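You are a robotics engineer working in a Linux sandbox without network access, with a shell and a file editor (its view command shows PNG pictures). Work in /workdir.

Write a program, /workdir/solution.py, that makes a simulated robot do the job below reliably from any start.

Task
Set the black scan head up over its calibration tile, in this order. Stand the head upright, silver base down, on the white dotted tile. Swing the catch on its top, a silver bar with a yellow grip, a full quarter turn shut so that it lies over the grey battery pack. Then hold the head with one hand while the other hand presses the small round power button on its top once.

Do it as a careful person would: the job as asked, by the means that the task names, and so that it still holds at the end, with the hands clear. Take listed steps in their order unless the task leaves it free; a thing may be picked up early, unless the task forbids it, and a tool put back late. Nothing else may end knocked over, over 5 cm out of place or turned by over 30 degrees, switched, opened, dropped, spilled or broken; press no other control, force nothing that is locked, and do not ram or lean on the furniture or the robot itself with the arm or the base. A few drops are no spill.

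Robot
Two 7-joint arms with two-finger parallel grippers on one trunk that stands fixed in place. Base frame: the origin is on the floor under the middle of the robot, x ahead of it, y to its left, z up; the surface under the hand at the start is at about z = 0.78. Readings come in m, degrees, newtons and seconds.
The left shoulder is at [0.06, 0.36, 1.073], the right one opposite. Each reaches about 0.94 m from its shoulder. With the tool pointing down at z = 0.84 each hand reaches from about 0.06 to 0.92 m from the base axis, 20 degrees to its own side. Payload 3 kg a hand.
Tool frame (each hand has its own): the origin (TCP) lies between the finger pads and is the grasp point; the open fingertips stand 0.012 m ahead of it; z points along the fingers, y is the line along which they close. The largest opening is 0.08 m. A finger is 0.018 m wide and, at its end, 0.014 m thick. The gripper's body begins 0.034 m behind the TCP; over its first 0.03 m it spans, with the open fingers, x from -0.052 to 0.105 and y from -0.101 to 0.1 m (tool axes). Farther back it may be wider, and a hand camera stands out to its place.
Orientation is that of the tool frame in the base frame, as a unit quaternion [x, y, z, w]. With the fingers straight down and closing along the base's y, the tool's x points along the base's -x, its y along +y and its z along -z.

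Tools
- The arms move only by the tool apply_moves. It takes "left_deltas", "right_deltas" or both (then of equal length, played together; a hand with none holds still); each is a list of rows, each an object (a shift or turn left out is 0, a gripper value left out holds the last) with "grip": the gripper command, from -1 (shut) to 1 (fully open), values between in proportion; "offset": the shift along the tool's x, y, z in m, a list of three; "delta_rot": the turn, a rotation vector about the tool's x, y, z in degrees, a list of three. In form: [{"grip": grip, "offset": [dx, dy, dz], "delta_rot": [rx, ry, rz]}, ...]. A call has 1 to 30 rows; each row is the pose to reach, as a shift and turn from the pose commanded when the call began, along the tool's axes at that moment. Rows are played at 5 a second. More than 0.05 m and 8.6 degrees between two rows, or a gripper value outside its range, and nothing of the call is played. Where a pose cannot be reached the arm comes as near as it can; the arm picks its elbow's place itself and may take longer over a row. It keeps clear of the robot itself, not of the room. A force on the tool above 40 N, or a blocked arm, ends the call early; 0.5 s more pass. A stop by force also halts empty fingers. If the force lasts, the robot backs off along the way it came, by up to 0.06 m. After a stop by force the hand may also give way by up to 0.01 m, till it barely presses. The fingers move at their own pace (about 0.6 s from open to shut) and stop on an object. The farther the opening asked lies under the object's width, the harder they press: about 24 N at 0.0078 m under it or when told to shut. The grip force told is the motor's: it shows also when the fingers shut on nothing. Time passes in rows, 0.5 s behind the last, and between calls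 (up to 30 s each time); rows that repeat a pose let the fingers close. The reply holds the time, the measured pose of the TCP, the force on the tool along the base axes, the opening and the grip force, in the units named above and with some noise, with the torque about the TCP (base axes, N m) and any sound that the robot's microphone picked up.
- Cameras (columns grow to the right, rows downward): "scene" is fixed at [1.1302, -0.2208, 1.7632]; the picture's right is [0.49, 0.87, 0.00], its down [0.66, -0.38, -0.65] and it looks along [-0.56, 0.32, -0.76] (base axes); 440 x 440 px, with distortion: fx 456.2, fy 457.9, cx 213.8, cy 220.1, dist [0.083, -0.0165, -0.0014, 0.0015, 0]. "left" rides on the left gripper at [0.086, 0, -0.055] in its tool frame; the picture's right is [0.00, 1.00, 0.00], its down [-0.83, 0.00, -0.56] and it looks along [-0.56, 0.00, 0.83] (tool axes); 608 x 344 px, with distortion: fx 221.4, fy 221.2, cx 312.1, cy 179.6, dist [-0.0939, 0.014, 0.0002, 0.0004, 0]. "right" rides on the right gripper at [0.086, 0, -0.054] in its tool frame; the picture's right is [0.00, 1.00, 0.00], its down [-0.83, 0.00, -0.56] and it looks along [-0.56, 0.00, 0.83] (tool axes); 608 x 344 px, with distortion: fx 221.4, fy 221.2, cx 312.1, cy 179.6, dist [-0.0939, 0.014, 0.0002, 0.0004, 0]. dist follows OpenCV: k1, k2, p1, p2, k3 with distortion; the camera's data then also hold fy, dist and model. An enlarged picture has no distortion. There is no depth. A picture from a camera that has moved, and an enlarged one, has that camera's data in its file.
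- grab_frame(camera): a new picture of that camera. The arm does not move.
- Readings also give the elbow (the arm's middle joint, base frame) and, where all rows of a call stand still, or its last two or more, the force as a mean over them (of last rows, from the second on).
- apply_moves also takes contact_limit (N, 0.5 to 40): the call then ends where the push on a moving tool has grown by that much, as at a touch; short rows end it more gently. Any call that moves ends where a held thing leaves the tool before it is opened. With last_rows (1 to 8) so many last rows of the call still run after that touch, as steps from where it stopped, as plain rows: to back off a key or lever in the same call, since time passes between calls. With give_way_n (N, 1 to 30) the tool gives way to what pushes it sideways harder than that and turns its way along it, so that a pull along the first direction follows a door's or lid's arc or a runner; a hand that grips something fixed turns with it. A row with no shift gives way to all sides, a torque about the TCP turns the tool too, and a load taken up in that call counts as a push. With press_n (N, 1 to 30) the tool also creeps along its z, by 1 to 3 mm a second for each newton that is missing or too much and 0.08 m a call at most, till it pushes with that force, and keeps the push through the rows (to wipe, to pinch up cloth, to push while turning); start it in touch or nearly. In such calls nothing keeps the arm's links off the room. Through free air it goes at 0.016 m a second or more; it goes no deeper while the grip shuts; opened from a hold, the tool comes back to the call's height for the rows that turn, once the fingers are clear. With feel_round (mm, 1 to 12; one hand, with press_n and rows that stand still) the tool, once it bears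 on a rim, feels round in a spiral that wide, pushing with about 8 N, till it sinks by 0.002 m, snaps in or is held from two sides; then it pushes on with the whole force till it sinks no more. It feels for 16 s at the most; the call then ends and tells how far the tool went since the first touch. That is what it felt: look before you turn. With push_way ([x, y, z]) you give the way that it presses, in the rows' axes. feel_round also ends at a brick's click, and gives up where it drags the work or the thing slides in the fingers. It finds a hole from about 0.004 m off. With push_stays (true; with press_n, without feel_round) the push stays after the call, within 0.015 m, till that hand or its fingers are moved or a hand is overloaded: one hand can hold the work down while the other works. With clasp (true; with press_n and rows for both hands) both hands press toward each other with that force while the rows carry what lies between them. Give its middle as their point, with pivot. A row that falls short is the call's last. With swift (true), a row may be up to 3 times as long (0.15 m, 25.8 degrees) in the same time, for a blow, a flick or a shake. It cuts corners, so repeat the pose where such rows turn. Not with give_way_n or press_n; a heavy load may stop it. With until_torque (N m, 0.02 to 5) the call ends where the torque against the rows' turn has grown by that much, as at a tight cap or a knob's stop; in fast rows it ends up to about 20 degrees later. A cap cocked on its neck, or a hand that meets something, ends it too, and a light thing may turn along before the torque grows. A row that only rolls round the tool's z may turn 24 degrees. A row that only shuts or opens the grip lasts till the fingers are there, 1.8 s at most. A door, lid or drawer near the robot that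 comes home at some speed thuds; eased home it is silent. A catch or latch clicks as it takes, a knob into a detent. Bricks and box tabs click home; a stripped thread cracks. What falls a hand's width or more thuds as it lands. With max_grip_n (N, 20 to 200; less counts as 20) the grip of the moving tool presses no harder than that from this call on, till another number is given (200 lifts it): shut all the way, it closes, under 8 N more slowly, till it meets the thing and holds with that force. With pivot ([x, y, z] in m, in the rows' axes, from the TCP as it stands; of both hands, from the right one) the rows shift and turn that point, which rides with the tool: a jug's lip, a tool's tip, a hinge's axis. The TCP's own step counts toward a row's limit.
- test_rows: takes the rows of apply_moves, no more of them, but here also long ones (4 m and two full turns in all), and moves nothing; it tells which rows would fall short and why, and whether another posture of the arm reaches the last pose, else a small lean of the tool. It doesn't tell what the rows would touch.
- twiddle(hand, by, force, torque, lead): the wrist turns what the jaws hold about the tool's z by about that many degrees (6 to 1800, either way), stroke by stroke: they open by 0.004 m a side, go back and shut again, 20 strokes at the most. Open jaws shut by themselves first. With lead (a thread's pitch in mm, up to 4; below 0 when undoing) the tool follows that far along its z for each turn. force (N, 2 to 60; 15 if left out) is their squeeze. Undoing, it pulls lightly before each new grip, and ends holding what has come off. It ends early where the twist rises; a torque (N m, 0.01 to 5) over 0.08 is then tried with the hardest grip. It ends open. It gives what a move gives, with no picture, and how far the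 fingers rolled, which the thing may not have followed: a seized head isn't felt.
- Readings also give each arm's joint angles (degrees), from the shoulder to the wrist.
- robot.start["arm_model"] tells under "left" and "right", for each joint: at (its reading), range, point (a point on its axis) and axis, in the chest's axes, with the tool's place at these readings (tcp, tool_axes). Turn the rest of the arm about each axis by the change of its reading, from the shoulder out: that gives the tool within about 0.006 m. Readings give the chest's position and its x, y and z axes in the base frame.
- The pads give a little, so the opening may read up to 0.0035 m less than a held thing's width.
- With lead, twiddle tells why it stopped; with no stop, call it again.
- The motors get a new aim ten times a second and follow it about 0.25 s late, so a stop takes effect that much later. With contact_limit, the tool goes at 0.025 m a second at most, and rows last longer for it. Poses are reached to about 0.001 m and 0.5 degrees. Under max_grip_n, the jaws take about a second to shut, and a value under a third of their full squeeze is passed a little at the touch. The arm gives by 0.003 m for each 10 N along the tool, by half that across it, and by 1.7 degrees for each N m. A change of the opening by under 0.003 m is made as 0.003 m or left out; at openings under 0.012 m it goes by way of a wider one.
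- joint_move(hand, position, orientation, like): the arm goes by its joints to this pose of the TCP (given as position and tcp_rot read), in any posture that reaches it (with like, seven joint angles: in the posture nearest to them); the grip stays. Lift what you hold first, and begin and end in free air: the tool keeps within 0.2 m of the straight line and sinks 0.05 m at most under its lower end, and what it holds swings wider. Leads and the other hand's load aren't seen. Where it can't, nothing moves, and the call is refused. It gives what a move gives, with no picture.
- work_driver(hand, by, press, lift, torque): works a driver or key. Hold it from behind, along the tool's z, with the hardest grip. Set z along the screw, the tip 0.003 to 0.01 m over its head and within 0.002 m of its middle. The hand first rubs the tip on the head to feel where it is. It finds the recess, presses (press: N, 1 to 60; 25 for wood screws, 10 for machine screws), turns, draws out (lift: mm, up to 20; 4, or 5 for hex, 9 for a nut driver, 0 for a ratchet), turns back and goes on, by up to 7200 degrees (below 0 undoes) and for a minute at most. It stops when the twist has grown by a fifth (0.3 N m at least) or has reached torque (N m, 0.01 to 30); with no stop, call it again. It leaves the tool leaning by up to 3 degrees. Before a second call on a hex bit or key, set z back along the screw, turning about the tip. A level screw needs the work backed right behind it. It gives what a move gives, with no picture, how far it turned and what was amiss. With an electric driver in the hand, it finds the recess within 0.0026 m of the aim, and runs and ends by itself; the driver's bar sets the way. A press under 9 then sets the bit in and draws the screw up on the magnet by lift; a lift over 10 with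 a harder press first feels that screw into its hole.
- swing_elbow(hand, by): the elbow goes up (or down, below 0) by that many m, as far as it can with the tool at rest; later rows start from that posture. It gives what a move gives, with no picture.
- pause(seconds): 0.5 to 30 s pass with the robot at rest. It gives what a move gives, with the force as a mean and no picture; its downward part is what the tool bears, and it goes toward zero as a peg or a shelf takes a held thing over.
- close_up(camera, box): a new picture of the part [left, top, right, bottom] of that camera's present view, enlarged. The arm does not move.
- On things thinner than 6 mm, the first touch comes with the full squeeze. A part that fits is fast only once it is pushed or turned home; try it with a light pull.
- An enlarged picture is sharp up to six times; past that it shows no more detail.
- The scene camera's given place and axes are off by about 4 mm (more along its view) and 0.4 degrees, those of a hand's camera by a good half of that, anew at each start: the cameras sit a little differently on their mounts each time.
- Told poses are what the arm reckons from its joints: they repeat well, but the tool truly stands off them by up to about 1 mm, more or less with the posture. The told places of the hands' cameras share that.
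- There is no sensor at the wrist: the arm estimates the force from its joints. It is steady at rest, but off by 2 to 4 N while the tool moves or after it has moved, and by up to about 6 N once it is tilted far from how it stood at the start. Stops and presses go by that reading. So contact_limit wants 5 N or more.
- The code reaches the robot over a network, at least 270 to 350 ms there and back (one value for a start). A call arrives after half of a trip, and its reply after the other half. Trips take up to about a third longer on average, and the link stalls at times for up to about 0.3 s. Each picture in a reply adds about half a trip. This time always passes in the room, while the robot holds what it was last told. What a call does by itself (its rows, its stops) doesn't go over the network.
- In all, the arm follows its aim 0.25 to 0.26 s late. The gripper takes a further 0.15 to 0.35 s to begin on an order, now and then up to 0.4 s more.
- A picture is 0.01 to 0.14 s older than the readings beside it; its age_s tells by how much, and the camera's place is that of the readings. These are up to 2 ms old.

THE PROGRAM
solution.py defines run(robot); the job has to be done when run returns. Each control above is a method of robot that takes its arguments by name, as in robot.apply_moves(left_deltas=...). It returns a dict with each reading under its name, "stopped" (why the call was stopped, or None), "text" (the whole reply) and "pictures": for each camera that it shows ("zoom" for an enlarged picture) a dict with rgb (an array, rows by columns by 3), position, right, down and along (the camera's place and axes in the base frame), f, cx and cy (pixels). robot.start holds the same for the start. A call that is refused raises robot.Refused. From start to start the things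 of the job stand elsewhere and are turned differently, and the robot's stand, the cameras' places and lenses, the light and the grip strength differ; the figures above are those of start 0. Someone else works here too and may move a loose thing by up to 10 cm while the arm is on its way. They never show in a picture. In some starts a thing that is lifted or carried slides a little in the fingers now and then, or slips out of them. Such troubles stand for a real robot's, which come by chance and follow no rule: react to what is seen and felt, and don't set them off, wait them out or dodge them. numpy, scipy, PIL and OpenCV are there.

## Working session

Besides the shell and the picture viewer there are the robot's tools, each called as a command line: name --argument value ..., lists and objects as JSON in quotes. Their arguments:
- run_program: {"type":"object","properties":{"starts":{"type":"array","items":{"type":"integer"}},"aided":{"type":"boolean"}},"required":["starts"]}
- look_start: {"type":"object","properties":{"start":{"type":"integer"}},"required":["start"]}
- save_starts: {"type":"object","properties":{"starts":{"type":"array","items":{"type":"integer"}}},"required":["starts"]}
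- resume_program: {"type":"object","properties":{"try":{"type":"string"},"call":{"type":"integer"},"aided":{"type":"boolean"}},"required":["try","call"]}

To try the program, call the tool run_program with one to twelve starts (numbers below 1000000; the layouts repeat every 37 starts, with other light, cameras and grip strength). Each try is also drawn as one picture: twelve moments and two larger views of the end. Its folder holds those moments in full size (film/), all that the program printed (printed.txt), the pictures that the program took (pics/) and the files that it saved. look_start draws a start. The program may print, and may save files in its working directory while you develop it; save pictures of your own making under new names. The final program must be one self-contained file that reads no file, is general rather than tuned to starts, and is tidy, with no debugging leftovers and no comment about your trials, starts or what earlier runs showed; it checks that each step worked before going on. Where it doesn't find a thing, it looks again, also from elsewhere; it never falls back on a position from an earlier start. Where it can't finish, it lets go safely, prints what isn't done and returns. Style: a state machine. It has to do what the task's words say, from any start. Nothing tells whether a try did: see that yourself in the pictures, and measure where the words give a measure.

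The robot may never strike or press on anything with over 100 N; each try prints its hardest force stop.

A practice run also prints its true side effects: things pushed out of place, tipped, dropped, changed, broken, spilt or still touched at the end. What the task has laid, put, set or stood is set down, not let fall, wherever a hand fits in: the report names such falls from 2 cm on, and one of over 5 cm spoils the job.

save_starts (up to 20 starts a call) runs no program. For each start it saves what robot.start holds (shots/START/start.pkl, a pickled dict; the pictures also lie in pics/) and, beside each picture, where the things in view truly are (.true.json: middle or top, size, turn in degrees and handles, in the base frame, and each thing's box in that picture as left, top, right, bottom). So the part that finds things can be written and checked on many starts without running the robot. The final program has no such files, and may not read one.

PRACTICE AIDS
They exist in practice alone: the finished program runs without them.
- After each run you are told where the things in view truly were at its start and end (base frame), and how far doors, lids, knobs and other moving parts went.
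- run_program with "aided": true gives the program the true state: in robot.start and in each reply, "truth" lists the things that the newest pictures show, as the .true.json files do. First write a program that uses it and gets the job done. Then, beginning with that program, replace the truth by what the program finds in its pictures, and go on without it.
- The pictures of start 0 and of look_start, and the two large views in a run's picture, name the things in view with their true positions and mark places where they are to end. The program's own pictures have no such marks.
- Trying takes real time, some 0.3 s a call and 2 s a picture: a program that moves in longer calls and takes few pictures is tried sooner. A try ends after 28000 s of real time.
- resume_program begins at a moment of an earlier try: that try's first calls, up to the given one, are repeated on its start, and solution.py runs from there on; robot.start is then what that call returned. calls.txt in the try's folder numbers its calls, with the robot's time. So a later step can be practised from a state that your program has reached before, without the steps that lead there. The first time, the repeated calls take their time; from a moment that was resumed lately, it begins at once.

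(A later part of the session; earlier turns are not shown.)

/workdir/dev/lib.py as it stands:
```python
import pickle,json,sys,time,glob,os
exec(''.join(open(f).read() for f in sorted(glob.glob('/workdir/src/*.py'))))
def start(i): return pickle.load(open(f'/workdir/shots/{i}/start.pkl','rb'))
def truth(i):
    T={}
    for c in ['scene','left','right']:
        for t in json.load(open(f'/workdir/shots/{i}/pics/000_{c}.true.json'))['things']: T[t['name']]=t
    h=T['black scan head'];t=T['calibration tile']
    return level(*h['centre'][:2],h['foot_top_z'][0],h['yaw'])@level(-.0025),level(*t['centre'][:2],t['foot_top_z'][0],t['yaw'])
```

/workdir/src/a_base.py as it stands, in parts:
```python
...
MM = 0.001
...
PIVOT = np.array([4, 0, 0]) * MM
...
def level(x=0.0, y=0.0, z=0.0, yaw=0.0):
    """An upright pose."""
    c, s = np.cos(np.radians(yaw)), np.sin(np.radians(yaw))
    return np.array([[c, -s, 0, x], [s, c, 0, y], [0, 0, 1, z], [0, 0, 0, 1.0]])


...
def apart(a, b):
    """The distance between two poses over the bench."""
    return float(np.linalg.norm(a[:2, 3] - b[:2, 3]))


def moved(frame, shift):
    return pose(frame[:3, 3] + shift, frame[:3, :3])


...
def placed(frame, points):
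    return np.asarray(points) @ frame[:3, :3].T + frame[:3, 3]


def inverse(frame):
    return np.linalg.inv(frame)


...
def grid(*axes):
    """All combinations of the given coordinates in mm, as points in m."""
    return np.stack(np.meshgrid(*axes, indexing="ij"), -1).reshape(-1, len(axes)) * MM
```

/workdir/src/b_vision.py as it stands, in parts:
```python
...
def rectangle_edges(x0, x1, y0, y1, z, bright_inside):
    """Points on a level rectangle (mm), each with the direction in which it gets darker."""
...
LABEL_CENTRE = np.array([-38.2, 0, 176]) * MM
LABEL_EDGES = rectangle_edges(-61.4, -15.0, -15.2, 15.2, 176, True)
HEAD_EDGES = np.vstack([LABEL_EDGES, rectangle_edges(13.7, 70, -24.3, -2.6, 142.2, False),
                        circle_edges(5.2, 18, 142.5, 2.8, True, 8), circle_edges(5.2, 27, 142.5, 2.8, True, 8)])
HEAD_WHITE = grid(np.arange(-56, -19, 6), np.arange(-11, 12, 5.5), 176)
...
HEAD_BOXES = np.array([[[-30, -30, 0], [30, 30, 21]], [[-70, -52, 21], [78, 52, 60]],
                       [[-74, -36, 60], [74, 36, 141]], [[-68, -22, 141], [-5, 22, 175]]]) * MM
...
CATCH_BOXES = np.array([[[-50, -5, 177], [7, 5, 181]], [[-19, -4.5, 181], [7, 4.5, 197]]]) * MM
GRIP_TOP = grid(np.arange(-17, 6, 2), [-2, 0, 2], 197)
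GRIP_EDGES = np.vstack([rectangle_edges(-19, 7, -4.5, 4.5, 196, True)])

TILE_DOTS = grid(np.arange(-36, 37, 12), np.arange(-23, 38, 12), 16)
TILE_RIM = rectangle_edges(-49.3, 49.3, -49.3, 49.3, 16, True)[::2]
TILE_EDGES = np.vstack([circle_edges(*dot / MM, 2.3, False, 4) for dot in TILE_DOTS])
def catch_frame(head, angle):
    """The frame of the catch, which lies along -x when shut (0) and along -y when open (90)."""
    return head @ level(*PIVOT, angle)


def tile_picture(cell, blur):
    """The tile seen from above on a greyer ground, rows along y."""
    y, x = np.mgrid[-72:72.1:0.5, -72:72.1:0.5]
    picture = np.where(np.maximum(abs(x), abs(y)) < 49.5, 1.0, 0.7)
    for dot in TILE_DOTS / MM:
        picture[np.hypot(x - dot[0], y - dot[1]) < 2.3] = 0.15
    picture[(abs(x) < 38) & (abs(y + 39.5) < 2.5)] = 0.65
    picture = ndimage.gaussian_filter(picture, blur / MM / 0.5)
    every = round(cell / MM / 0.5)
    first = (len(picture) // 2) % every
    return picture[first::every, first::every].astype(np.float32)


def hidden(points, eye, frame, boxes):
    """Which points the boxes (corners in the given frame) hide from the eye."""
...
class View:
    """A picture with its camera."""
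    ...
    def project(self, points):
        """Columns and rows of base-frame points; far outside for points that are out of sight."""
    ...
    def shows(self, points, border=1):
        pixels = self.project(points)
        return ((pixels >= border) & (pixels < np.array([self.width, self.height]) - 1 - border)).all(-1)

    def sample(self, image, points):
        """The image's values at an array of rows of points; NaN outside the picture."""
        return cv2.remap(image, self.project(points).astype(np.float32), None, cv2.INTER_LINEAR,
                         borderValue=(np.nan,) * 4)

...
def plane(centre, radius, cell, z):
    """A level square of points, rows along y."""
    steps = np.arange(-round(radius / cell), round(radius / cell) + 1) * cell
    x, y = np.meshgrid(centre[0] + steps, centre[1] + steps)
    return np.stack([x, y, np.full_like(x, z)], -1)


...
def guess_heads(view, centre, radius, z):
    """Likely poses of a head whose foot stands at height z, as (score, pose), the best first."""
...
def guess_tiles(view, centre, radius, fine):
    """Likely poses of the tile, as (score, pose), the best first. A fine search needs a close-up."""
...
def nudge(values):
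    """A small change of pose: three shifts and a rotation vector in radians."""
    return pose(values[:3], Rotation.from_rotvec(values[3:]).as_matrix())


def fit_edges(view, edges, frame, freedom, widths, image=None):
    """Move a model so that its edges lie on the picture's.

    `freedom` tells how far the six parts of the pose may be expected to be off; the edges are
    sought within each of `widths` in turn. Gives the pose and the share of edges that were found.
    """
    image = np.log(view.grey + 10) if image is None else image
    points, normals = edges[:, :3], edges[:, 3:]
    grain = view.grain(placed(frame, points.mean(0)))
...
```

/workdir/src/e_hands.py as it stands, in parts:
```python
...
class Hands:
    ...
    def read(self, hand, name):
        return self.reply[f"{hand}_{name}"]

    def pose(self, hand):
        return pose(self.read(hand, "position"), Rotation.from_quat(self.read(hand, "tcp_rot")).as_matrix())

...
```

View /workdir/runs/014_start37/film.png

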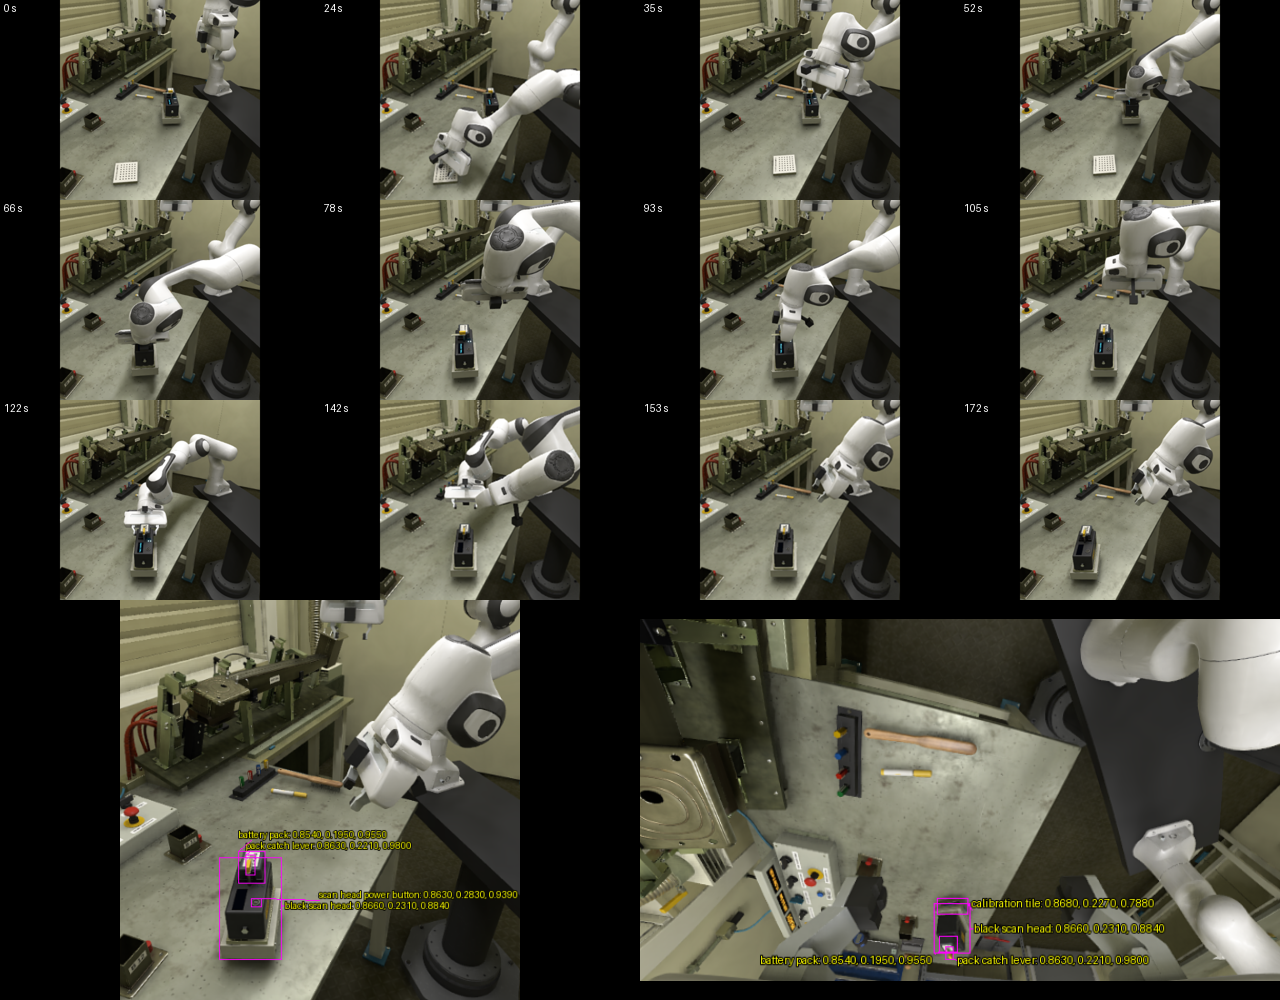

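View /workdir/dev/v.png

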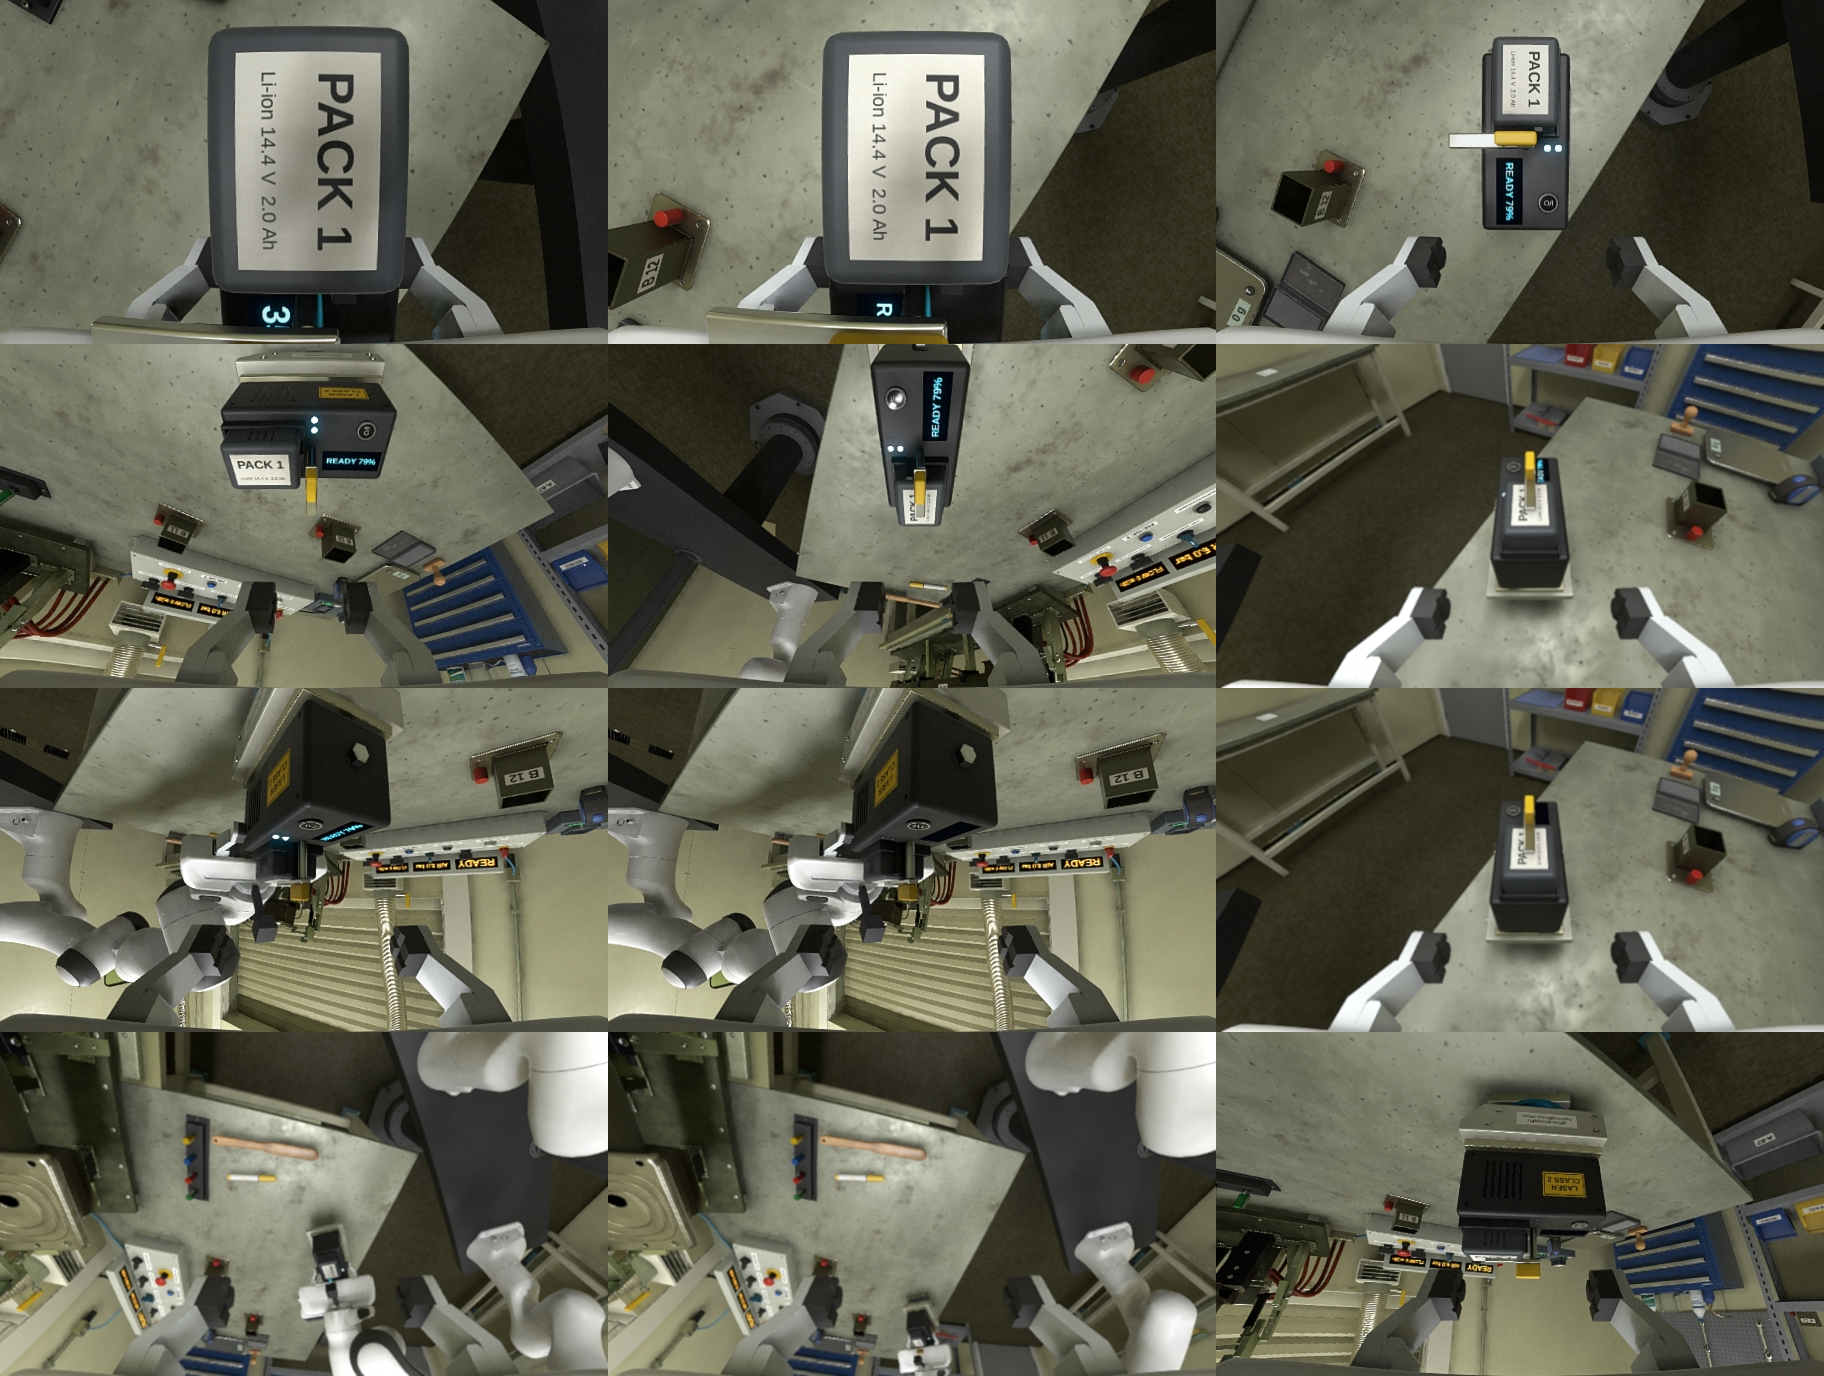

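```bash
cd /workdir; python3 - <<'EOF'
s=open('/workdir/src/b_vision.py').read()
a=s.index('def fit_edges')
s=s[:a]+'''def fit_edges(view, edges, frame, freedom, widths):
    """Move a model so that its edges lie on the picture's.

    `freedom` tells how far the six parts of the pose may be expected to be off; the edges are
    sought within each of `widths` in turn. Gives the pose and which of the edges were found.
    """
    points, normals = edges[:, :3], edges[:, 3:]
    grain = view.grain(placed(frame, points.mean(0)))
    change = np.zeros(6)

    def pixels(values, shift=0.0):
        return view.project(placed(frame @ nudge(values), points + shift))

    for width in widths:
        width = max(width, 2 * grain)
        smooth = cv2.GaussianBlur(view.grey, (0, 0), max(0.7, width / 6 / grain))
        offsets = np.linspace(-width, width, 25)
        profiles = view.sample(smooth, placed(frame @ nudge(change),
                                              points[:, None] + normals[:, None] * offsets[:, None]))
        fall = np.nan_to_num((profiles[:, :-2] - profiles[:, 2:]) / (profiles.mean(1, keepdims=True) + 10))
        peak = np.clip(np.argmax(fall * (1 - 0.4 * (offsets[1:-1] / width) ** 2), 1), 1, 21)
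        before, top, after = (fall[np.arange(len(fall)), peak + k] for k in (-1, 0, 1))
        finer = np.clip(0.5 * (after - before) / np.maximum(2 * top - before - after, 1e-6), -1, 1)
        strength = np.clip(top / 0.08, 0, 1) * (top >= np.maximum(before, after))
        seen = pixels(change, normals * (offsets[peak + 1] + finer * width / 12)[:, None])
        along = pixels(change, np.cross(normals, [0, 0, MM])) - pixels(change)
        across = along[:, ::-1] * [1, -1] / (np.linalg.norm(along, axis=1, keepdims=True) + 1e-9)

        def errors(values):
            return ((pixels(values) - seen) * across).sum(1) * grain

        for scale in (width, width / 2, width / 4):
            error = errors(change)
            slope = np.column_stack([(errors(change + step) - error) * 1e3 for step in np.diag(freedom) * 1e-3])
            weight = strength / (1 + (error / scale) ** 2) ** 2 / (4 * grain) ** 2
            change = change - freedom * np.linalg.solve(slope.T * weight @ slope + np.eye(6),
                                                        slope.T * weight @ error + change / freedom)
    return frame @ nudge(change), (abs(errors(change)) < max(0.7 * MM, 0.8 * grain)) & (strength > 0.3)


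FLAT = np.array([0.02, 0.02, 1e-5, 1e-5, 1e-5, 0.2])
LOOSE = np.array([0.02, 0.02, 0.01, 0.05, 0.05, 0.2])
FREE = np.array([0.02, 0.02, 0.02, 0.2, 0.2, 0.2])


def in_sight(view, points, head, angle):
    """Which of the points on the head's top are in the picture, with neither pack nor catch before them."""
    points = placed(head, points + [0, 0, 0.5 * MM])
    fat = np.array([[-1.5, -1.5, 0], [1.5, 1.5, 0]]) * MM
    return (view.shows(points, 3) & ~hidden(points, view.eye, head, HEAD_BOXES + fat)
            & ~hidden(points, view.eye, catch_frame(head, angle), CATCH_BOXES + fat))


def fit_head(view, guess, angle, freedom, widths=(7 * MM, 4 * MM, 2 * MM, 1.2 * MM)):
    """The head's pose near a guess, and the share of its label's rim that the picture bears out."""
    visible = in_sight(view, HEAD_EDGES[:, :3], guess, angle)
    on_label = (np.arange(len(HEAD_EDGES)) < len(LABEL_EDGES))[visible]
    if on_label.sum() < 0.6 * len(LABEL_EDGES):
        return guess, 0.0
    head, found = fit_edges(view, HEAD_EDGES[visible], guess, freedom, widths)
    return head, found[on_label].mean()


def fit_tile(view, guess):
    """The tile's pose near a guess, and the share of its dots that the picture bears out."""
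    tile, found = fit_edges(view, np.vstack([TILE_EDGES, TILE_RIM]), guess, FLAT, (3 * MM, 2 * MM))
    return tile, found[:len(TILE_EDGES)].mean()


def catch_angle(view, head):
    """How far the catch stands open, from the outline of its yellow grip; None if that is not seen."""
    points = placed(head, plane(PIVOT, 45 * MM, MM, 180 * MM))
    colours = np.nan_to_num(view.sample(view.rgb, points)) + 20
    yellow = np.clip(colours[..., :2].min(-1) / colours[..., 2] - 1.3, 0, 0.5)
    angles = np.arange(-6, 97, 2)
    scores = [cv2.matchTemplate(yellow, hidden(points[2:-2, 2:-2].reshape(-1, 3), view.eye, catch_frame(head, angle),
                                               CATCH_BOXES[1:]).reshape(len(points) - 4, -1).astype(np.float32),
                                cv2.TM_CCOEFF_NORMED).max() for angle in angles]
    return float(angles[np.argmax(scores)]) if max(scores) > 0.5 else None, max(scores)


def display_lit(view, head, angle):
    """Whether the head's display shows text; None if it is out of sight."""
    points = DISPLAY[in_sight(view, DISPLAY, head, angle)]
    if len(points) < 0.3 * len(DISPLAY):
        return None
    colours = view.sample(view.rgb, placed(head, points)[None])[0]
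    return np.percentile(colours[:, 1:].min(-1) - colours[:, 0], 90)
'''
s=s.replace("GRIP_TOP = grid(np.arange(-17, 6, 2), [-2, 0, 2], 197)\nGRIP_EDGES = np.vstack([rectangle_edges(-19, 7, -4.5, 4.5, 196, True)])\n","DISPLAY = grid(np.arange(17, 68, 1.5), np.arange(-18, -8, 1.5), 142)\n")
open('/workdir/src/b_vision.py','w').write(s)
EOF
cat > dev/t_fine.py <<'EOF'
exec(open('/workdir/dev/lib.py').read())
np.set_printoptions(suppress=True,precision=1)
def tr(r):
    T={t['name']:t for t in r['truth']}; h=T.get('black scan head'); t=T.get('calibration tile')
    return (h and level(*h['centre'][:2],h['foot_top_z'][0],h['yaw'])@level(-.0025), t and level(*t['centre'][:2],.78,t['yaw']),T.get('pack catch lever',{}).get('now',90))
def err(A,B):
    D=inverse(B)@A; return np.r_[D[:3,3]*1e3,Rotation.from_matrix(D[:3,:3]).as_rotvec(degrees=True)]
rng=np.random.default_rng(0)
for f in sys.argv[1:]:
    r=pickle.load(open(f,'rb')); v=View(list(r['pictures'].values())[0]); H,T,a=tr(r); print(f[5:-4],end=' ')
    if H is not None and 'drag' not in f:
        g=H@level(*rng.normal(size=2)*0.003,0,rng.normal()*3)
        F,s=fit_head(v,g,a,FREE if 'held' in f else LOOSE); G,s2=fit_head(v,g,a,FLAT); gs=guess_heads(v,H[:3,3],0.14,H[2,3])
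        print('grain %.2f'%(v.grain(placed(H,LABEL_CENTRE))*1e3),err(F,H),round(s,2),err(G,H)[[0,1,5]],round(s2,2),a,catch_angle(v,F),display_lit(v,F,a),'guess %.2f %.3f'%(gs[0][0],apart(gs[0][1],H)))
    elif T is not None:
        g=guess_tiles(v,T[:3,3],0.02,True); F,s=fit_tile(v,g[0][1]); print(round(g[0][0],2),err(F,T),round(s,2))
    else: print()
EOF
python3 dev/t_fine.py runs/014_start37/{pre,pre2,held,held2,post,catchlook,catchlook2,holdlook,holdlook2,holdlook3,presslook,presslook2,pushlook,draglook,draglook2}.pkl runs/004_*/{topz,top1z,midz,lowz}.pkl 2>&1 | sed 's/np.float32//;s/  */ /g'
```

```text
014_start37/pre grain 0.65 [-1.6 -0.1 -2.6 -0.2 0.3 -0.3] 0.69 [ 0.3 0.4 -0.2] 0.68 90.0 (92.0, (0.93364906)) 94.274216 guess 0.87 0.003
014_start37/pre2 grain 0.39 [ 0.5 -0.7 -1.1 -0.2 -0.2 -0. ] 0.65 [ 0.4 -0.1 0.1] 0.67 90.0 (88.0, (0.8519052)) 55.23867 guess 0.87 0.002
014_start37/held grain 0.20 [ 0.1 0.2 -1.1 0.4 -0.4 -0.2] 1.0 [-0.2 -1.2 -0.3] 0.68 90.0 (None, (0.008371663)) None guess 0.31 0.002
014_start37/held2 grain 0.22 [ 1.7 1. 0.6 0.5 -1.3 -0.3] 1.0 [-1.9 -0.6 -0.2] 0.99 90.0 (None, (0.23437016)) None guess 0.33 0.117
014_start37/post grain 0.64 [-9.1 -0.2 -0.8 0. -0.2 -0.3] 0.33 [-9. -0.2 -0.3] 0.29 90.0 (None, (0.45371944)) 70.206345 guess 0.84 0.005
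014_start37/catchlook grain 0.81 [-1.2 0.2 -2.2 0.4 0.4 -0.3] 0.68 [0.2 0.5 0.1] 0.69 90.0 (92.0, (0.9190455)) 72.862595 guess 0.85 0.004
014_start37/catchlook2 grain 0.96 [ 0.4 1.5 -2. -0.1 -0.2 -0.1] 0.65 [ 1.4 1.8 -0.1] 0.82 -0.0 (-2.0, (0.8835509)) 73.147644 guess 0.82 0.009
014_start37/holdlook grain 0.85 [-0.2 -1.3 -1.8 -0. 0.2 0.3] 0.76 [-1.1 -1.1 0.4] 0.74 -0.0 (-6.0, (0.9168922)) 97.70546 guess 0.76 0.009
014_start37/holdlook2 grain 0.49 [ 0.8 -0.6 -2. 0.2 0.2 -0.3] 0.75 [-0.6 -1. 0.2] 0.58 -0.0 (2.0, (0.9297786)) None guess 0.56 0.009
014_start37/holdlook3 grain 0.85 [-2.4 -1.3 -1.5 0. 0.5 -0.1] 0.8 [-1.6 -1.2 0.1] 0.79 0.0 (4.0, (0.9289027)) 2.5179687 guess 0.52 0.012
014_start37/presslook grain 1.04 [-3. -0.6 0. 0. 0. -0.5] 0.0 [-3. -0.6 -0.5] 0.0 0.0 (6.0, (0.7649211)) 98.953125 guess 0.70 0.003
014_start37/presslook2 grain 1.04 [1.6 0.6 0. 0. 0. 1.1] 0.0 [1.6 0.6 1.1] 0.0 0.0 (6.0, (0.8040229)) 3.2226558 guess 0.50 0.088
014_start37/pushlook grain 1.03 [-1.8 -1.9 -1.4 0.1 0.3 -0.1] 0.7 [-0.7 3.3 -0.8] 0.65 0.0 (4.0, (0.9730037)) 2.2658195 guess 0.56 0.092
014_start37/draglook 0.83 [ 1.6 0.4 -0. -0. -0. -0.2] 0.87
014_start37/draglook2 0.78 [ 1.3 0.8 -0. -0. -0. -0.6] 0.83
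004_start26/topz grain 0.32 [ 6. 1.9 5. 0.8 -1.2 2.9] 0.43 [ 1.8 -0.9 2.8] 0.51 90.0 (90.0, (0.9289779)) 33.30547 guess 0.77 0.006
004_start27/topz grain 0.32 [-3.5 1.9 0.3 0.3 0.7 0.3] 0.89 [-1.6 1.1 0.4] 0.81 90.0 (88.0, (0.92736787)) 38.93086 guess 0.78 0.002
004_start30/topz grain 0.32 [ 2.6 7.6 6.1 0.4 -0.4 8.1] 0.31 [-0.6 5.9 7.6] 0.26 90.0 (80.0, (0.7839973)) 7.2906246 guess 0.93 0.002
004_start33/topz grain 0.32 [ 4.1 -0.2 0.1 0.4 -0.6 0.1] 0.85 [ 2.4 -1.3 0.2] 0.82 90.0 (76.0, (0.72730386)) 47.15742 guess 0.66 0.109
004_start26/top1z grain 0.24 [ 1.9 2.7 1.7 0.8 -1.6 0.6] 0.65 [1.9 0.4 0.7] 0.96 90.0 (96.0, (0.697189)) 38.72344 guess 0.66 0.006
004_start27/top1z grain 0.24 [-3.9 1.2 0. 0. 0. 1.3] 0.0 [-3.9 1.2 1.3] 0.0 90.0 (90.0, (0.93795764)) 48.07422 guess 0.61 0.045
004_start30/top1z grain 0.24 [ 7.6 1. 5.1 0.3 -2.3 0.4] 0.96 [ 0. -0.2 0.2] 0.96 90.0 (90.0, (0.9004015)) 63.57226 guess 0.93 0.002
004_start33/top1z grain 0.23 [-1.3 -3.5 0. 0. 0. 5.2] 0.0 [-1.3 -3.5 5.2] 0.0 90.0 (82.0, (0.9019342)) 53.328518 guess 0.66 0.102
004_start26/midz grain 0.53 [-0.5 0.4 -0.8 0.4 0.6 0.5] 0.97 [ 1.7 -0. 1.1] 0.92 90.0 (80.0, (0.9105312)) 39.417183 guess 0.75 0.010
004_start27/midz grain 0.45 [-1.6 2.1 0.7 0.3 0.2 0.4] 0.93 [-0.6 0.9 0.6] 0.96 90.0 (96.0, (0.8986789)) None guess 0.71 0.005
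004_start30/midz grain 0.48 [-8.6 0.8 -0.1 0.1 0.1 -0.2] 0.5 [-8.2 0.4 -0.3] 0.47 90.0 (None, (0.44220158)) 54.731834 guess 0.84 0.005
004_start33/midz grain 0.54 [-2.3 -0.9 2. -0. -0. 0.3] 0.75 [-3.6 -0.7 0.1] 0.62 90.0 (88.0, (0.8714124)) 48.531345 guess 0.95 0.002
004_start26/lowz grain 0.53 [-0.8 0.1 -0.8 0.3 0.6 0.5] 0.94 [ 1.4 -0. 1.2] 0.95 90.0 (80.0, (0.91345066)) 36.921093 guess 0.74 0.010
004_start27/lowz grain 0.44 [-3.8 1.9 0.7 0.3 0.8 0.1] 0.92 [-0.4 0.6 0.6] 0.93 90.0 (90.0, (0.92407066)) 54.82226 guess 0.76 0.002
004_start30/lowz grain 0.48 [ 4.1 -2.7 2.8 -0.3 -1. -0.8] 0.86 [ 1. 0.9 -0.4] 0.83 90.0 (84.0, (0.8932473)) 59.589355 guess 0.93 0.002
004_start33/lowz grain 0.55 [-3.6 -0.9 1.8 0. 0.1 0.2] 0.78 [-4.4 -0.7 0. ] 0.58 90.0 (90.0, (0.87189656)) 49.564842 guess 0.93 0.006
```

```bash
cd /workdir; cat > dev/t_over.py <<'EOF'
exec(open('/workdir/dev/lib.py').read())
src=open('/workdir/dev/t_fine.py').read(); exec(src[src.index('def tr'):src.index('rng=')])
from PIL import Image
ims=[]
for f in sys.argv[1:]:
    r=pickle.load(open(f,'rb')); v=View(list(r['pictures'].values())[0]); H,T,a=tr(r)
    F,s=fit_head(v,H,a,LOOSE)
    P=placed(F,grid(np.arange(-80,85,0.2),np.arange(-40,40,0.2),0)).reshape(825,400,3); P[...,2]+=np.where(np.arange(825)<370,0.176,0.1422)[:,None]
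    im=np.nan_to_num(v.sample(v.rgb,P)); im=(255*(im/255)**0.6).astype(np.uint8)
    for p in HEAD_EDGES: cv2.circle(im,(int(round((p[1]*1e3+40)*5)),int(round((p[0]*1e3+80)*5))),1,(255,0,0),-1)
    ims.append(im)
Image.fromarray(np.hstack(ims)).save('dev/v.png')
EOF
python3 dev/t_over.py runs/014_start37/{pre2,post}.pkl runs/004_start{33,30}/lowz.pkl
```

```text
(no output)
```

View /workdir/dev/v.png

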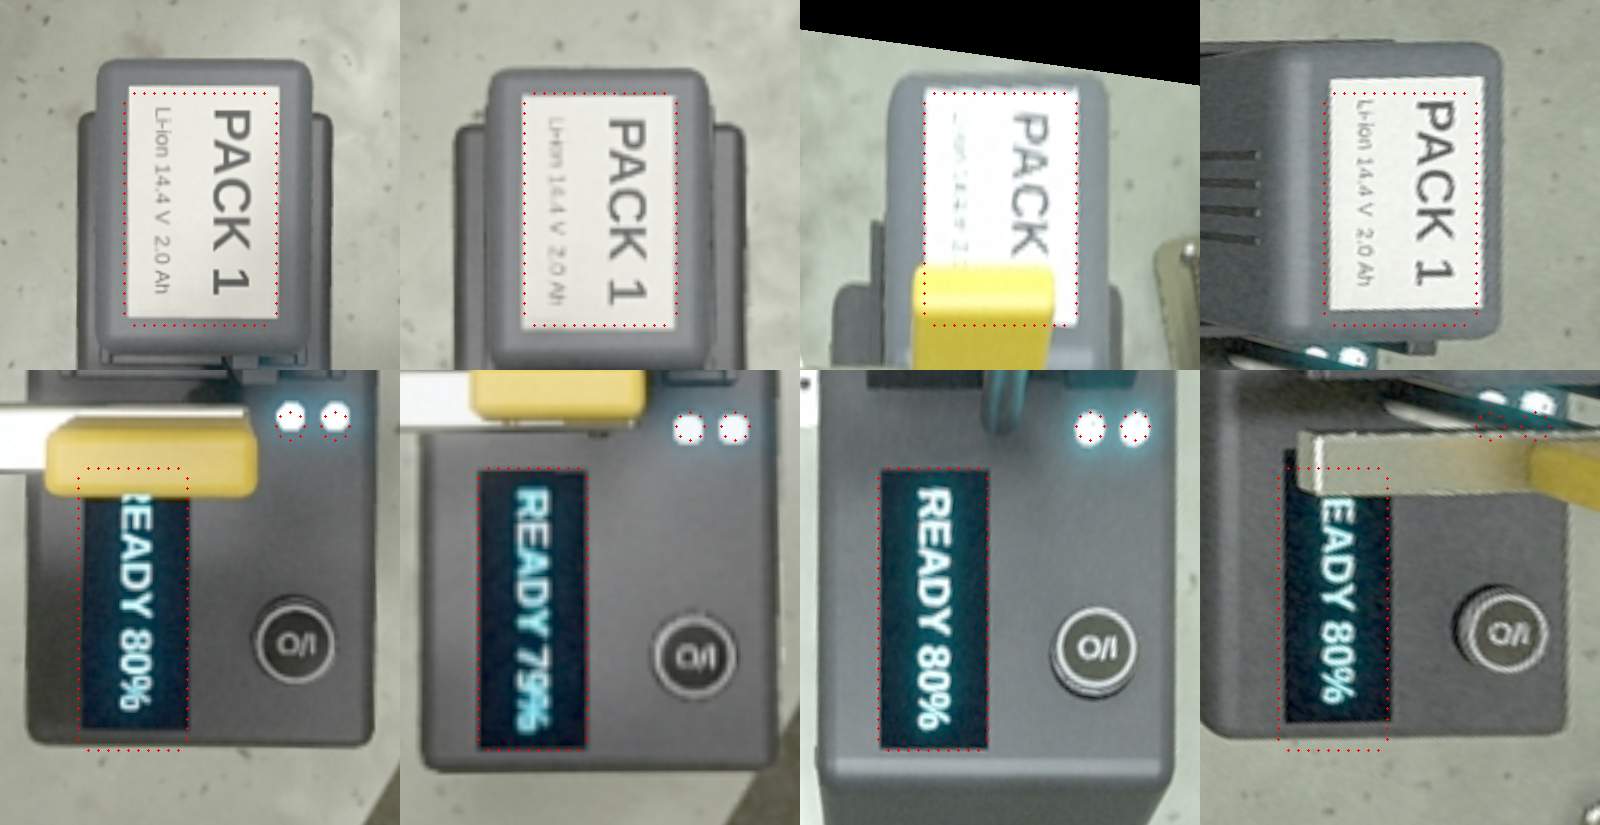

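```bash
cd /workdir; python3 - <<'EOF'
s=open('dev/t_over.py').read()
s=s.replace("P=placed(F,grid(np.arange(-80,85,0.2),np.arange(-40,40,0.2),0)).reshape(825,400,3); P[...,2]+=np.where(np.arange(825)<370,0.176,0.1422)[:,None]","P=grid(np.arange(-80,85,0.2),np.arange(-40,40,0.2),0).reshape(825,400,3); P[...,2]+=np.where(np.arange(825)<370,0.176,0.1422)[:,None]; P=placed(F,P)")
s=s.replace("F,s=fit_head(v,H,a,LOOSE)","F,s=fit_head(v,H,a,LOOSE,(2*MM,1.5*MM,1.2*MM)); print(err(F,H),s)")
s=s.replace("    for p in HEAD_EDGES: cv2.circle(im,(int(round((p[1]*1e3+40)*5)),int(round((p[0]*1e3+80)*5))),1,(255,0,0),-1)","""    E=HEAD_EDGES[in_sight(v,HEAD_EDGES[:,:3],H,a)]; _,fd=fit_edges(v,E,F,LOOSE,(1.2*MM,))
    for p,k in zip(E,fd): cv2.circle(im,(int(round((p[1]*1e3+40)*5)),int(round((p[0]*1e3+80)*5))),2,(0,200,0) if k else (255,0,0),-1)""")
open('dev/t_over.py','w').write(s)
EOF
python3 dev/t_over.py runs/014_start37/{pre2,post}.pkl runs/004_start{33,30}/lowz.pkl
```

```text
[ 1.175686   -0.39317191 -0.97579694 -0.12004989 -0.39396436 -0.01216867] 0.6388888888888888
[-1.09383972 -0.43412464 -2.13254673 -0.01511004  0.16040695 -0.38820877] 0.625
[ 2.07821325 -0.37008771  1.72593013  0.19795029  0.06939385  0.167948  ] 0.6274509803921569
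[-0.44655955 -0.0538461   0.96026388 -0.00162047  0.48659621  0.24964259] 0.9305555555555556
```

View /workdir/dev/v.png

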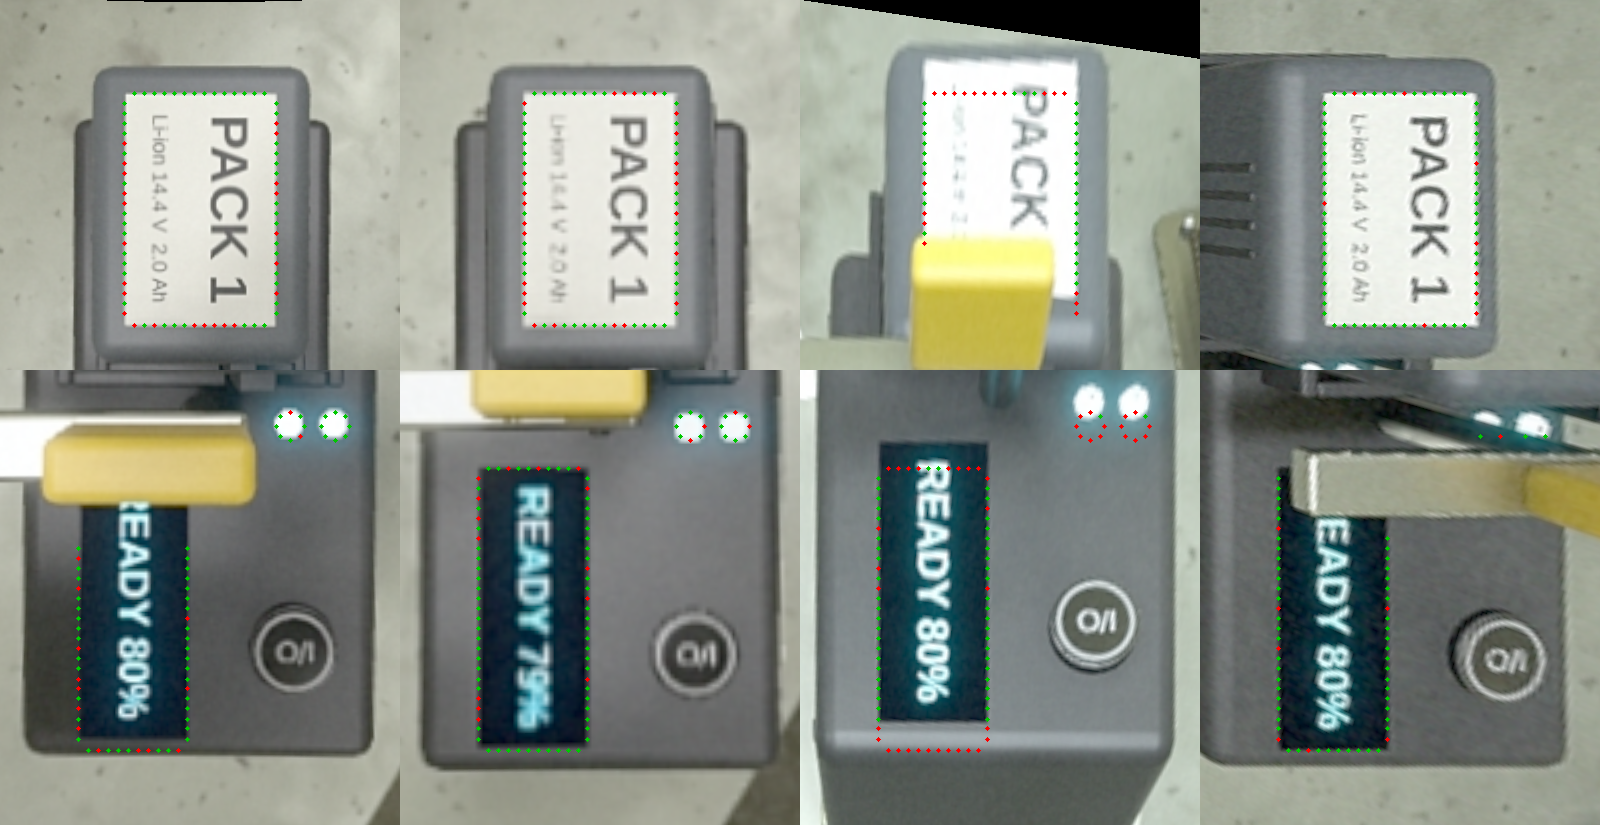

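```bash
cd /workdir; python3 - <<'EOF'
s=open('/workdir/src/b_vision.py').read()
s=s.replace('''        peak = np.clip(np.argmax(fall * (1 - 0.4 * (offsets[1:-1] / width) ** 2), 1), 1, 21)
        before, top, after = (fall[np.arange(len(fall)), peak + k] for k in (-1, 0, 1))
        finer = np.clip(0.5 * (after - before) / np.maximum(2 * top - before - after, 1e-6), -1, 1)
        strength = np.clip(top / 0.08, 0, 1) * (top >= np.maximum(before, after))
        seen = pixels(change, normals * (offsets[peak + 1] + finer * width / 12)[:, None])
''','''        top = fall.max(1, keepdims=True)
        steep = np.maximum(fall - 0.6 * top, 1e-9)
        strength = np.clip(top[:, 0] / 0.08, 0, 1)
        seen = pixels(change, normals * (steep @ offsets[1:-1] / steep.sum(1))[:, None])
''').replace("width = max(width, 2 * grain)","width = max(width, 3 * grain)")
s=s.replace('''HEAD_EDGES = np.vstack([LABEL_EDGES, rectangle_edges(13.7, 70, -24.3, -2.6, 142.2, False),
''','''DISPLAY_EDGES = rectangle_edges(13.7, 70, -24.3, -2.6, 142.2, False)
HEAD_EDGES = np.vstack([LABEL_EDGES, DISPLAY_EDGES[DISPLAY_EDGES[:, 0] < 69 * MM],
''')
a=s.index('def fit_head'); b=s.index('def fit_tile')
s=s[:a]+'''def stood_at(view, head, z):
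    """The head moved along the line of sight to its label until its foot is at height z."""
    line = placed(head, LABEL_CENTRE) - view.eye
    return moved(head, line * (z - head[2, 3]) / line[2])


def settle(view, guess, angle):
    """Of the poses close to a guess, the one whose edges show the most contrast, as (contrast, pose)."""
    edges = HEAD_EDGES[in_sight(view, HEAD_EDGES[:, :3], guess, angle)]
    if len(edges) < 40:
        return 0.0, guess
    sides = np.vstack([edges[:, :3] - 1.5 * MM * edges[:, 3:], edges[:, :3] + 1.5 * MM * edges[:, 3:]])
    steps = np.arange(-9, 9.1, 1.5)
    trials = np.array([guess @ level(*(LABEL_CENTRE + shift), turn) @ pose(-LABEL_CENTRE)
                       for shift in grid(steps, steps, 0) for turn in steps])
    light = view.sample(view.grey, sides @ trials[:, :3, :3].transpose(0, 2, 1) + trials[:, None, :3, 3])
    bright, dark = np.split(light, 2, 1)
    contrast = np.nan_to_num((bright - dark) / (bright + dark + 20)).mean(1)
    return contrast.max(), trials[contrast.argmax()]


def fit_head(view, guesses, angle, freedom):
    """The head's pose near the best of the guesses, and the share of its label's rim that bears it out."""
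    head = max((settle(view, guess, angle) for guess in guesses), key=lambda trial: trial[0])[1]
    visible = in_sight(view, HEAD_EDGES[:, :3], head, angle)
    on_label = (np.arange(len(HEAD_EDGES)) < len(LABEL_EDGES))[visible]
    if on_label.sum() < 0.6 * len(LABEL_EDGES):
        return head, 0.0
    head, found = fit_edges(view, HEAD_EDGES[visible], head, freedom, (2.5 * MM, 1.5 * MM, 1.5 * MM))
    return head, found[on_label].mean()


'''+s[b:]
open('/workdir/src/b_vision.py','w').write(s)
s=open('/workdir/dev/t_fine.py').read()
s=s.replace("F,s=fit_head(v,g,a,FREE if 'held' in f else LOOSE); G,s2=fit_head(v,g,a,FLAT);","t=time.time(); F,s=fit_head(v,[g],a,FREE if 'held' in f else LOOSE); t=time.time()-t; G,s2=fit_head(v,[stood_at(v,g,z) for z in (.78,.796)],a,FLAT);")
s=s.replace("err(G,H)[[0,1,5]],round(s2,2),a,catch_angle(v,F),display_lit(v,F,a),'guess %.2f %.3f'%(gs[0][0],apart(gs[0][1],H))","err(G,H)[[0,1,2,5]],round(s2,2),a,catch_angle(v,F)[0],['%.2f'%settle(v,stood_at(v,g,z),a)[0] for z in (.78,.796)],'%.2fs'%t")
open('/workdir/dev/t_fine.py','w').write(s)
EOF
python3 dev/t_fine.py runs/014_start37/{pre,pre2,held,held2,post,catchlook,catchlook2,holdlook,holdlook2,holdlook3,pushlook,draglook,draglook2}.pkl runs/004_*/{topz,top1z,midz,lowz}.pkl runs/011*/{a,b,c1,c4}.pkl 2>&1 | sed 's/np.float32//;s/  */ /g'
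```

```text
014_start37/pre grain 0.65 [-1. 0. -2.3 -0.1 0.1 -0.1] 1.0 [ 0.1 0.4 -0. -0. ] 1.0 90.0 92.0 ['0.52', '0.27'] 0.19s
014_start37/pre2 grain 0.39 [-1.3 -0.2 -1.9 -0. 0.4 -0.1] 1.0 [ 0.2 -0. -0. 0. ] 0.9 90.0 90.0 ['0.39', '0.16'] 0.10s
014_start37/held grain 0.20 [ 0. -0.4 -1.2 0.2 -0.3 -0.2] 1.0 [ 13.2 7.6 -29. -0.1] 0.51 90.0 None ['0.22', '0.20'] 0.08s
014_start37/held2 grain 0.22 [ 1.9 0.7 0.6 0.4 -1.3 -0.3] 1.0 [ 1.5 -3.3 -8. -0.7] 0.56 90.0 None ['0.21', '0.21'] 0.09s
014_start37/post grain 0.64 [-1.2 -0.4 -2.1 0. 0.2 -0.3] 1.0 [ 0.1 -0.4 -0. -0.2] 1.0 90.0 90.0 ['0.27', '0.46'] 0.19s
014_start37/catchlook grain 0.81 [-0.8 1.2 -1.9 0.7 0.3 -0.4] 1.0 [ 0.2 0.5 -0. 0.1] 0.97 90.0 90.0 ['0.31', '0.48'] 0.11s
014_start37/catchlook2 grain 0.96 [ 0.7 1.6 -1.5 -0.1 -0.2 -0.1] 1.0 [ 1.6 1.8 -0. -0.1] 1.0 -0.0 -2.0 ['0.34', '0.50'] 0.11s
014_start37/holdlook grain 0.85 [-0.8 -1. -1.4 0.1 0.3 0.3] 1.0 [-0.7 -1.1 -0. 0.4] 1.0 -0.0 -6.0 ['0.24', '0.41'] 0.16s
014_start37/holdlook2 grain 0.49 [ 1.1 -1.2 -2.2 -0.1 0.2 0.1] 1.0 [-0.4 -0.7 -0. 0.6] 0.94 -0.0 0.0 ['0.20', '0.40'] 0.07s
014_start37/holdlook3 grain 0.85 [-1.5 -0.8 -1.3 0.2 0.2 0. ] 1.0 [-1.7 -1.2 -0. 0.2] 1.0 0.0 4.0 ['0.28', '0.41'] 0.08s
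014_start37/pushlook grain 1.03 [-1.4 0.2 -1.4 0.4 0.2 -1.8] 1.0 [-0.7 4.1 -0. -1.9] 0.81 0.0 8.0 ['0.08', '0.23'] 0.13s
014_start37/draglook 0.83 [ 1.7 0.5 -0. -0. -0. -0.1] 0.95
014_start37/draglook2 0.78 [ 1.3 0.8 -0. -0. -0. -0.5] 0.97
004_start26/topz grain 0.32 [ 0. 2.8 -0.2 0.7 0.6 0.4] 1.0 [1.8 1. 0. 0.7] 1.0 90.0 88.0 ['0.44', '0.30'] 0.11s
004_start27/topz grain 0.32 [-3.7 2.1 0.4 0.3 0.7 0.2] 1.0 [-1.6 1.1 0. 0.4] 1.0 90.0 88.0 ['0.49', '0.39'] 0.11s
004_start30/topz grain 0.32 [-0.2 0.4 1. 0.3 0.3 0.1] 1.0 [ 0.4 -0.3 0. 0.2] 1.0 90.0 88.0 ['0.50', '0.39'] 0.11s
004_start33/topz grain 0.32 [-4.4 -0.9 -1.1 0.2 0.7 0.1] 1.0 [-2.3 -1.3 -0. 0.2] 1.0 90.0 88.0 ['0.40', '0.36'] 0.13s
004_start26/top1z grain 0.24 [ 0.3 2.2 -0. 0.6 0.6 0.4] 0.98 [1.9 0.4 0. 0.7] 0.98 90.0 90.0 ['0.46', '0.35'] 0.10s
004_start27/top1z grain 0.24 [-0.6 1.3 0. 0. 0. -0.4] 0.0 [-0.6 1.3 0. -0.4] 0.0 90.0 90.0 ['0.46', '0.34'] 0.07s
004_start30/top1z grain 0.24 [-0.5 0.5 1.7 0.2 0.2 0.1] 1.0 [-0. -0.1 0. 0.2] 1.0 90.0 86.0 ['0.50', '0.34'] 0.15s
004_start33/top1z grain 0.23 [-2.3 -1.3 0. 0. 0. -0.2] 0.0 [-2.3 -1.3 0. -0.2] 0.0 90.0 88.0 ['0.43', '0.32'] 0.07s
004_start26/midz grain 0.53 [1.3 2. 0.5 0.6 0.4 0.5] 1.0 [ 1.8 -0. 0. 1.1] 1.0 90.0 80.0 ['0.49', '0.23'] 0.10s
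004_start27/midz grain 0.45 [-3. 1.5 0.7 0.1 0.6 0.3] 1.0 [-0.6 0.9 0. 0.6] 1.0 90.0 96.0 ['0.46', '0.28'] 0.09s
004_start30/midz grain 0.48 [ 1.1 -1.1 1.3 -0.2 -0. -0.1] 1.0 [ 1. 0.5 0. -0.3] 1.0 90.0 84.0 ['0.51', '0.30'] 0.12s
004_start33/midz grain 0.54 [-3.2 -0.6 2. 0.1 0.4 0.3] 1.0 [-3.6 -0.7 0. 0.1] 0.83 90.0 90.0 ['0.47', '0.28'] 0.13s
004_start26/lowz grain 0.53 [1.1 1.9 0.6 0.6 0.4 0.6] 1.0 [ 1.6 -0.1 0. 1.2] 1.0 90.0 80.0 ['0.44', '0.22'] 0.14s
004_start27/lowz grain 0.44 [-3. 1.3 0.7 0.1 0.6 0.3] 1.0 [-0.4 0.6 0. 0.7] 1.0 90.0 96.0 ['0.47', '0.27'] 0.09s
004_start30/lowz grain 0.48 [ 0.9 -0.7 1.5 -0.1 0. -0.1] 1.0 [ 1.1 1. 0. -0.4] 1.0 90.0 84.0 ['0.50', '0.28'] 0.13s
004_start33/lowz grain 0.55 [-3.9 -1. 2.3 -0. 0.5 0.3] 1.0 [-4.7 -0.7 0. 0. ] 0.86 90.0 88.0 ['0.43', '0.30'] 0.10s
011_start37/a grain 0.25 [-4.4 0. 4.5 0.3 -2.2 -0.1] 0.9 [-8.8 -2. 6. -2.1] 0.75 90.0 64.0 ['0.17', '0.28'] 0.07s
011_start37/b grain 0.25 [ 1. 0.1 2.1 0.4 -1.6 -0.2] 1.0 [-3.5 -1.1 2. -0.1] 0.96 90.0 None ['0.23', '0.37'] 0.07s
011_start37/c1 grain 0.23 [ 1.4 -0.3 2.2 0.2 -2. -0. ] 1.0 [-4.3 -0.9 2. -0.3] 0.89 89.9 None ['0.22', '0.39'] 0.07s
011_start37/c4 grain 0.36 [-1.9 1.4 -2.1 0.4 0.8 0. ] 1.0 [ 0.1 0.5 -0. 0.4] 0.81 90.0 90.0 ['0.22', '0.34'] 0.09s
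```

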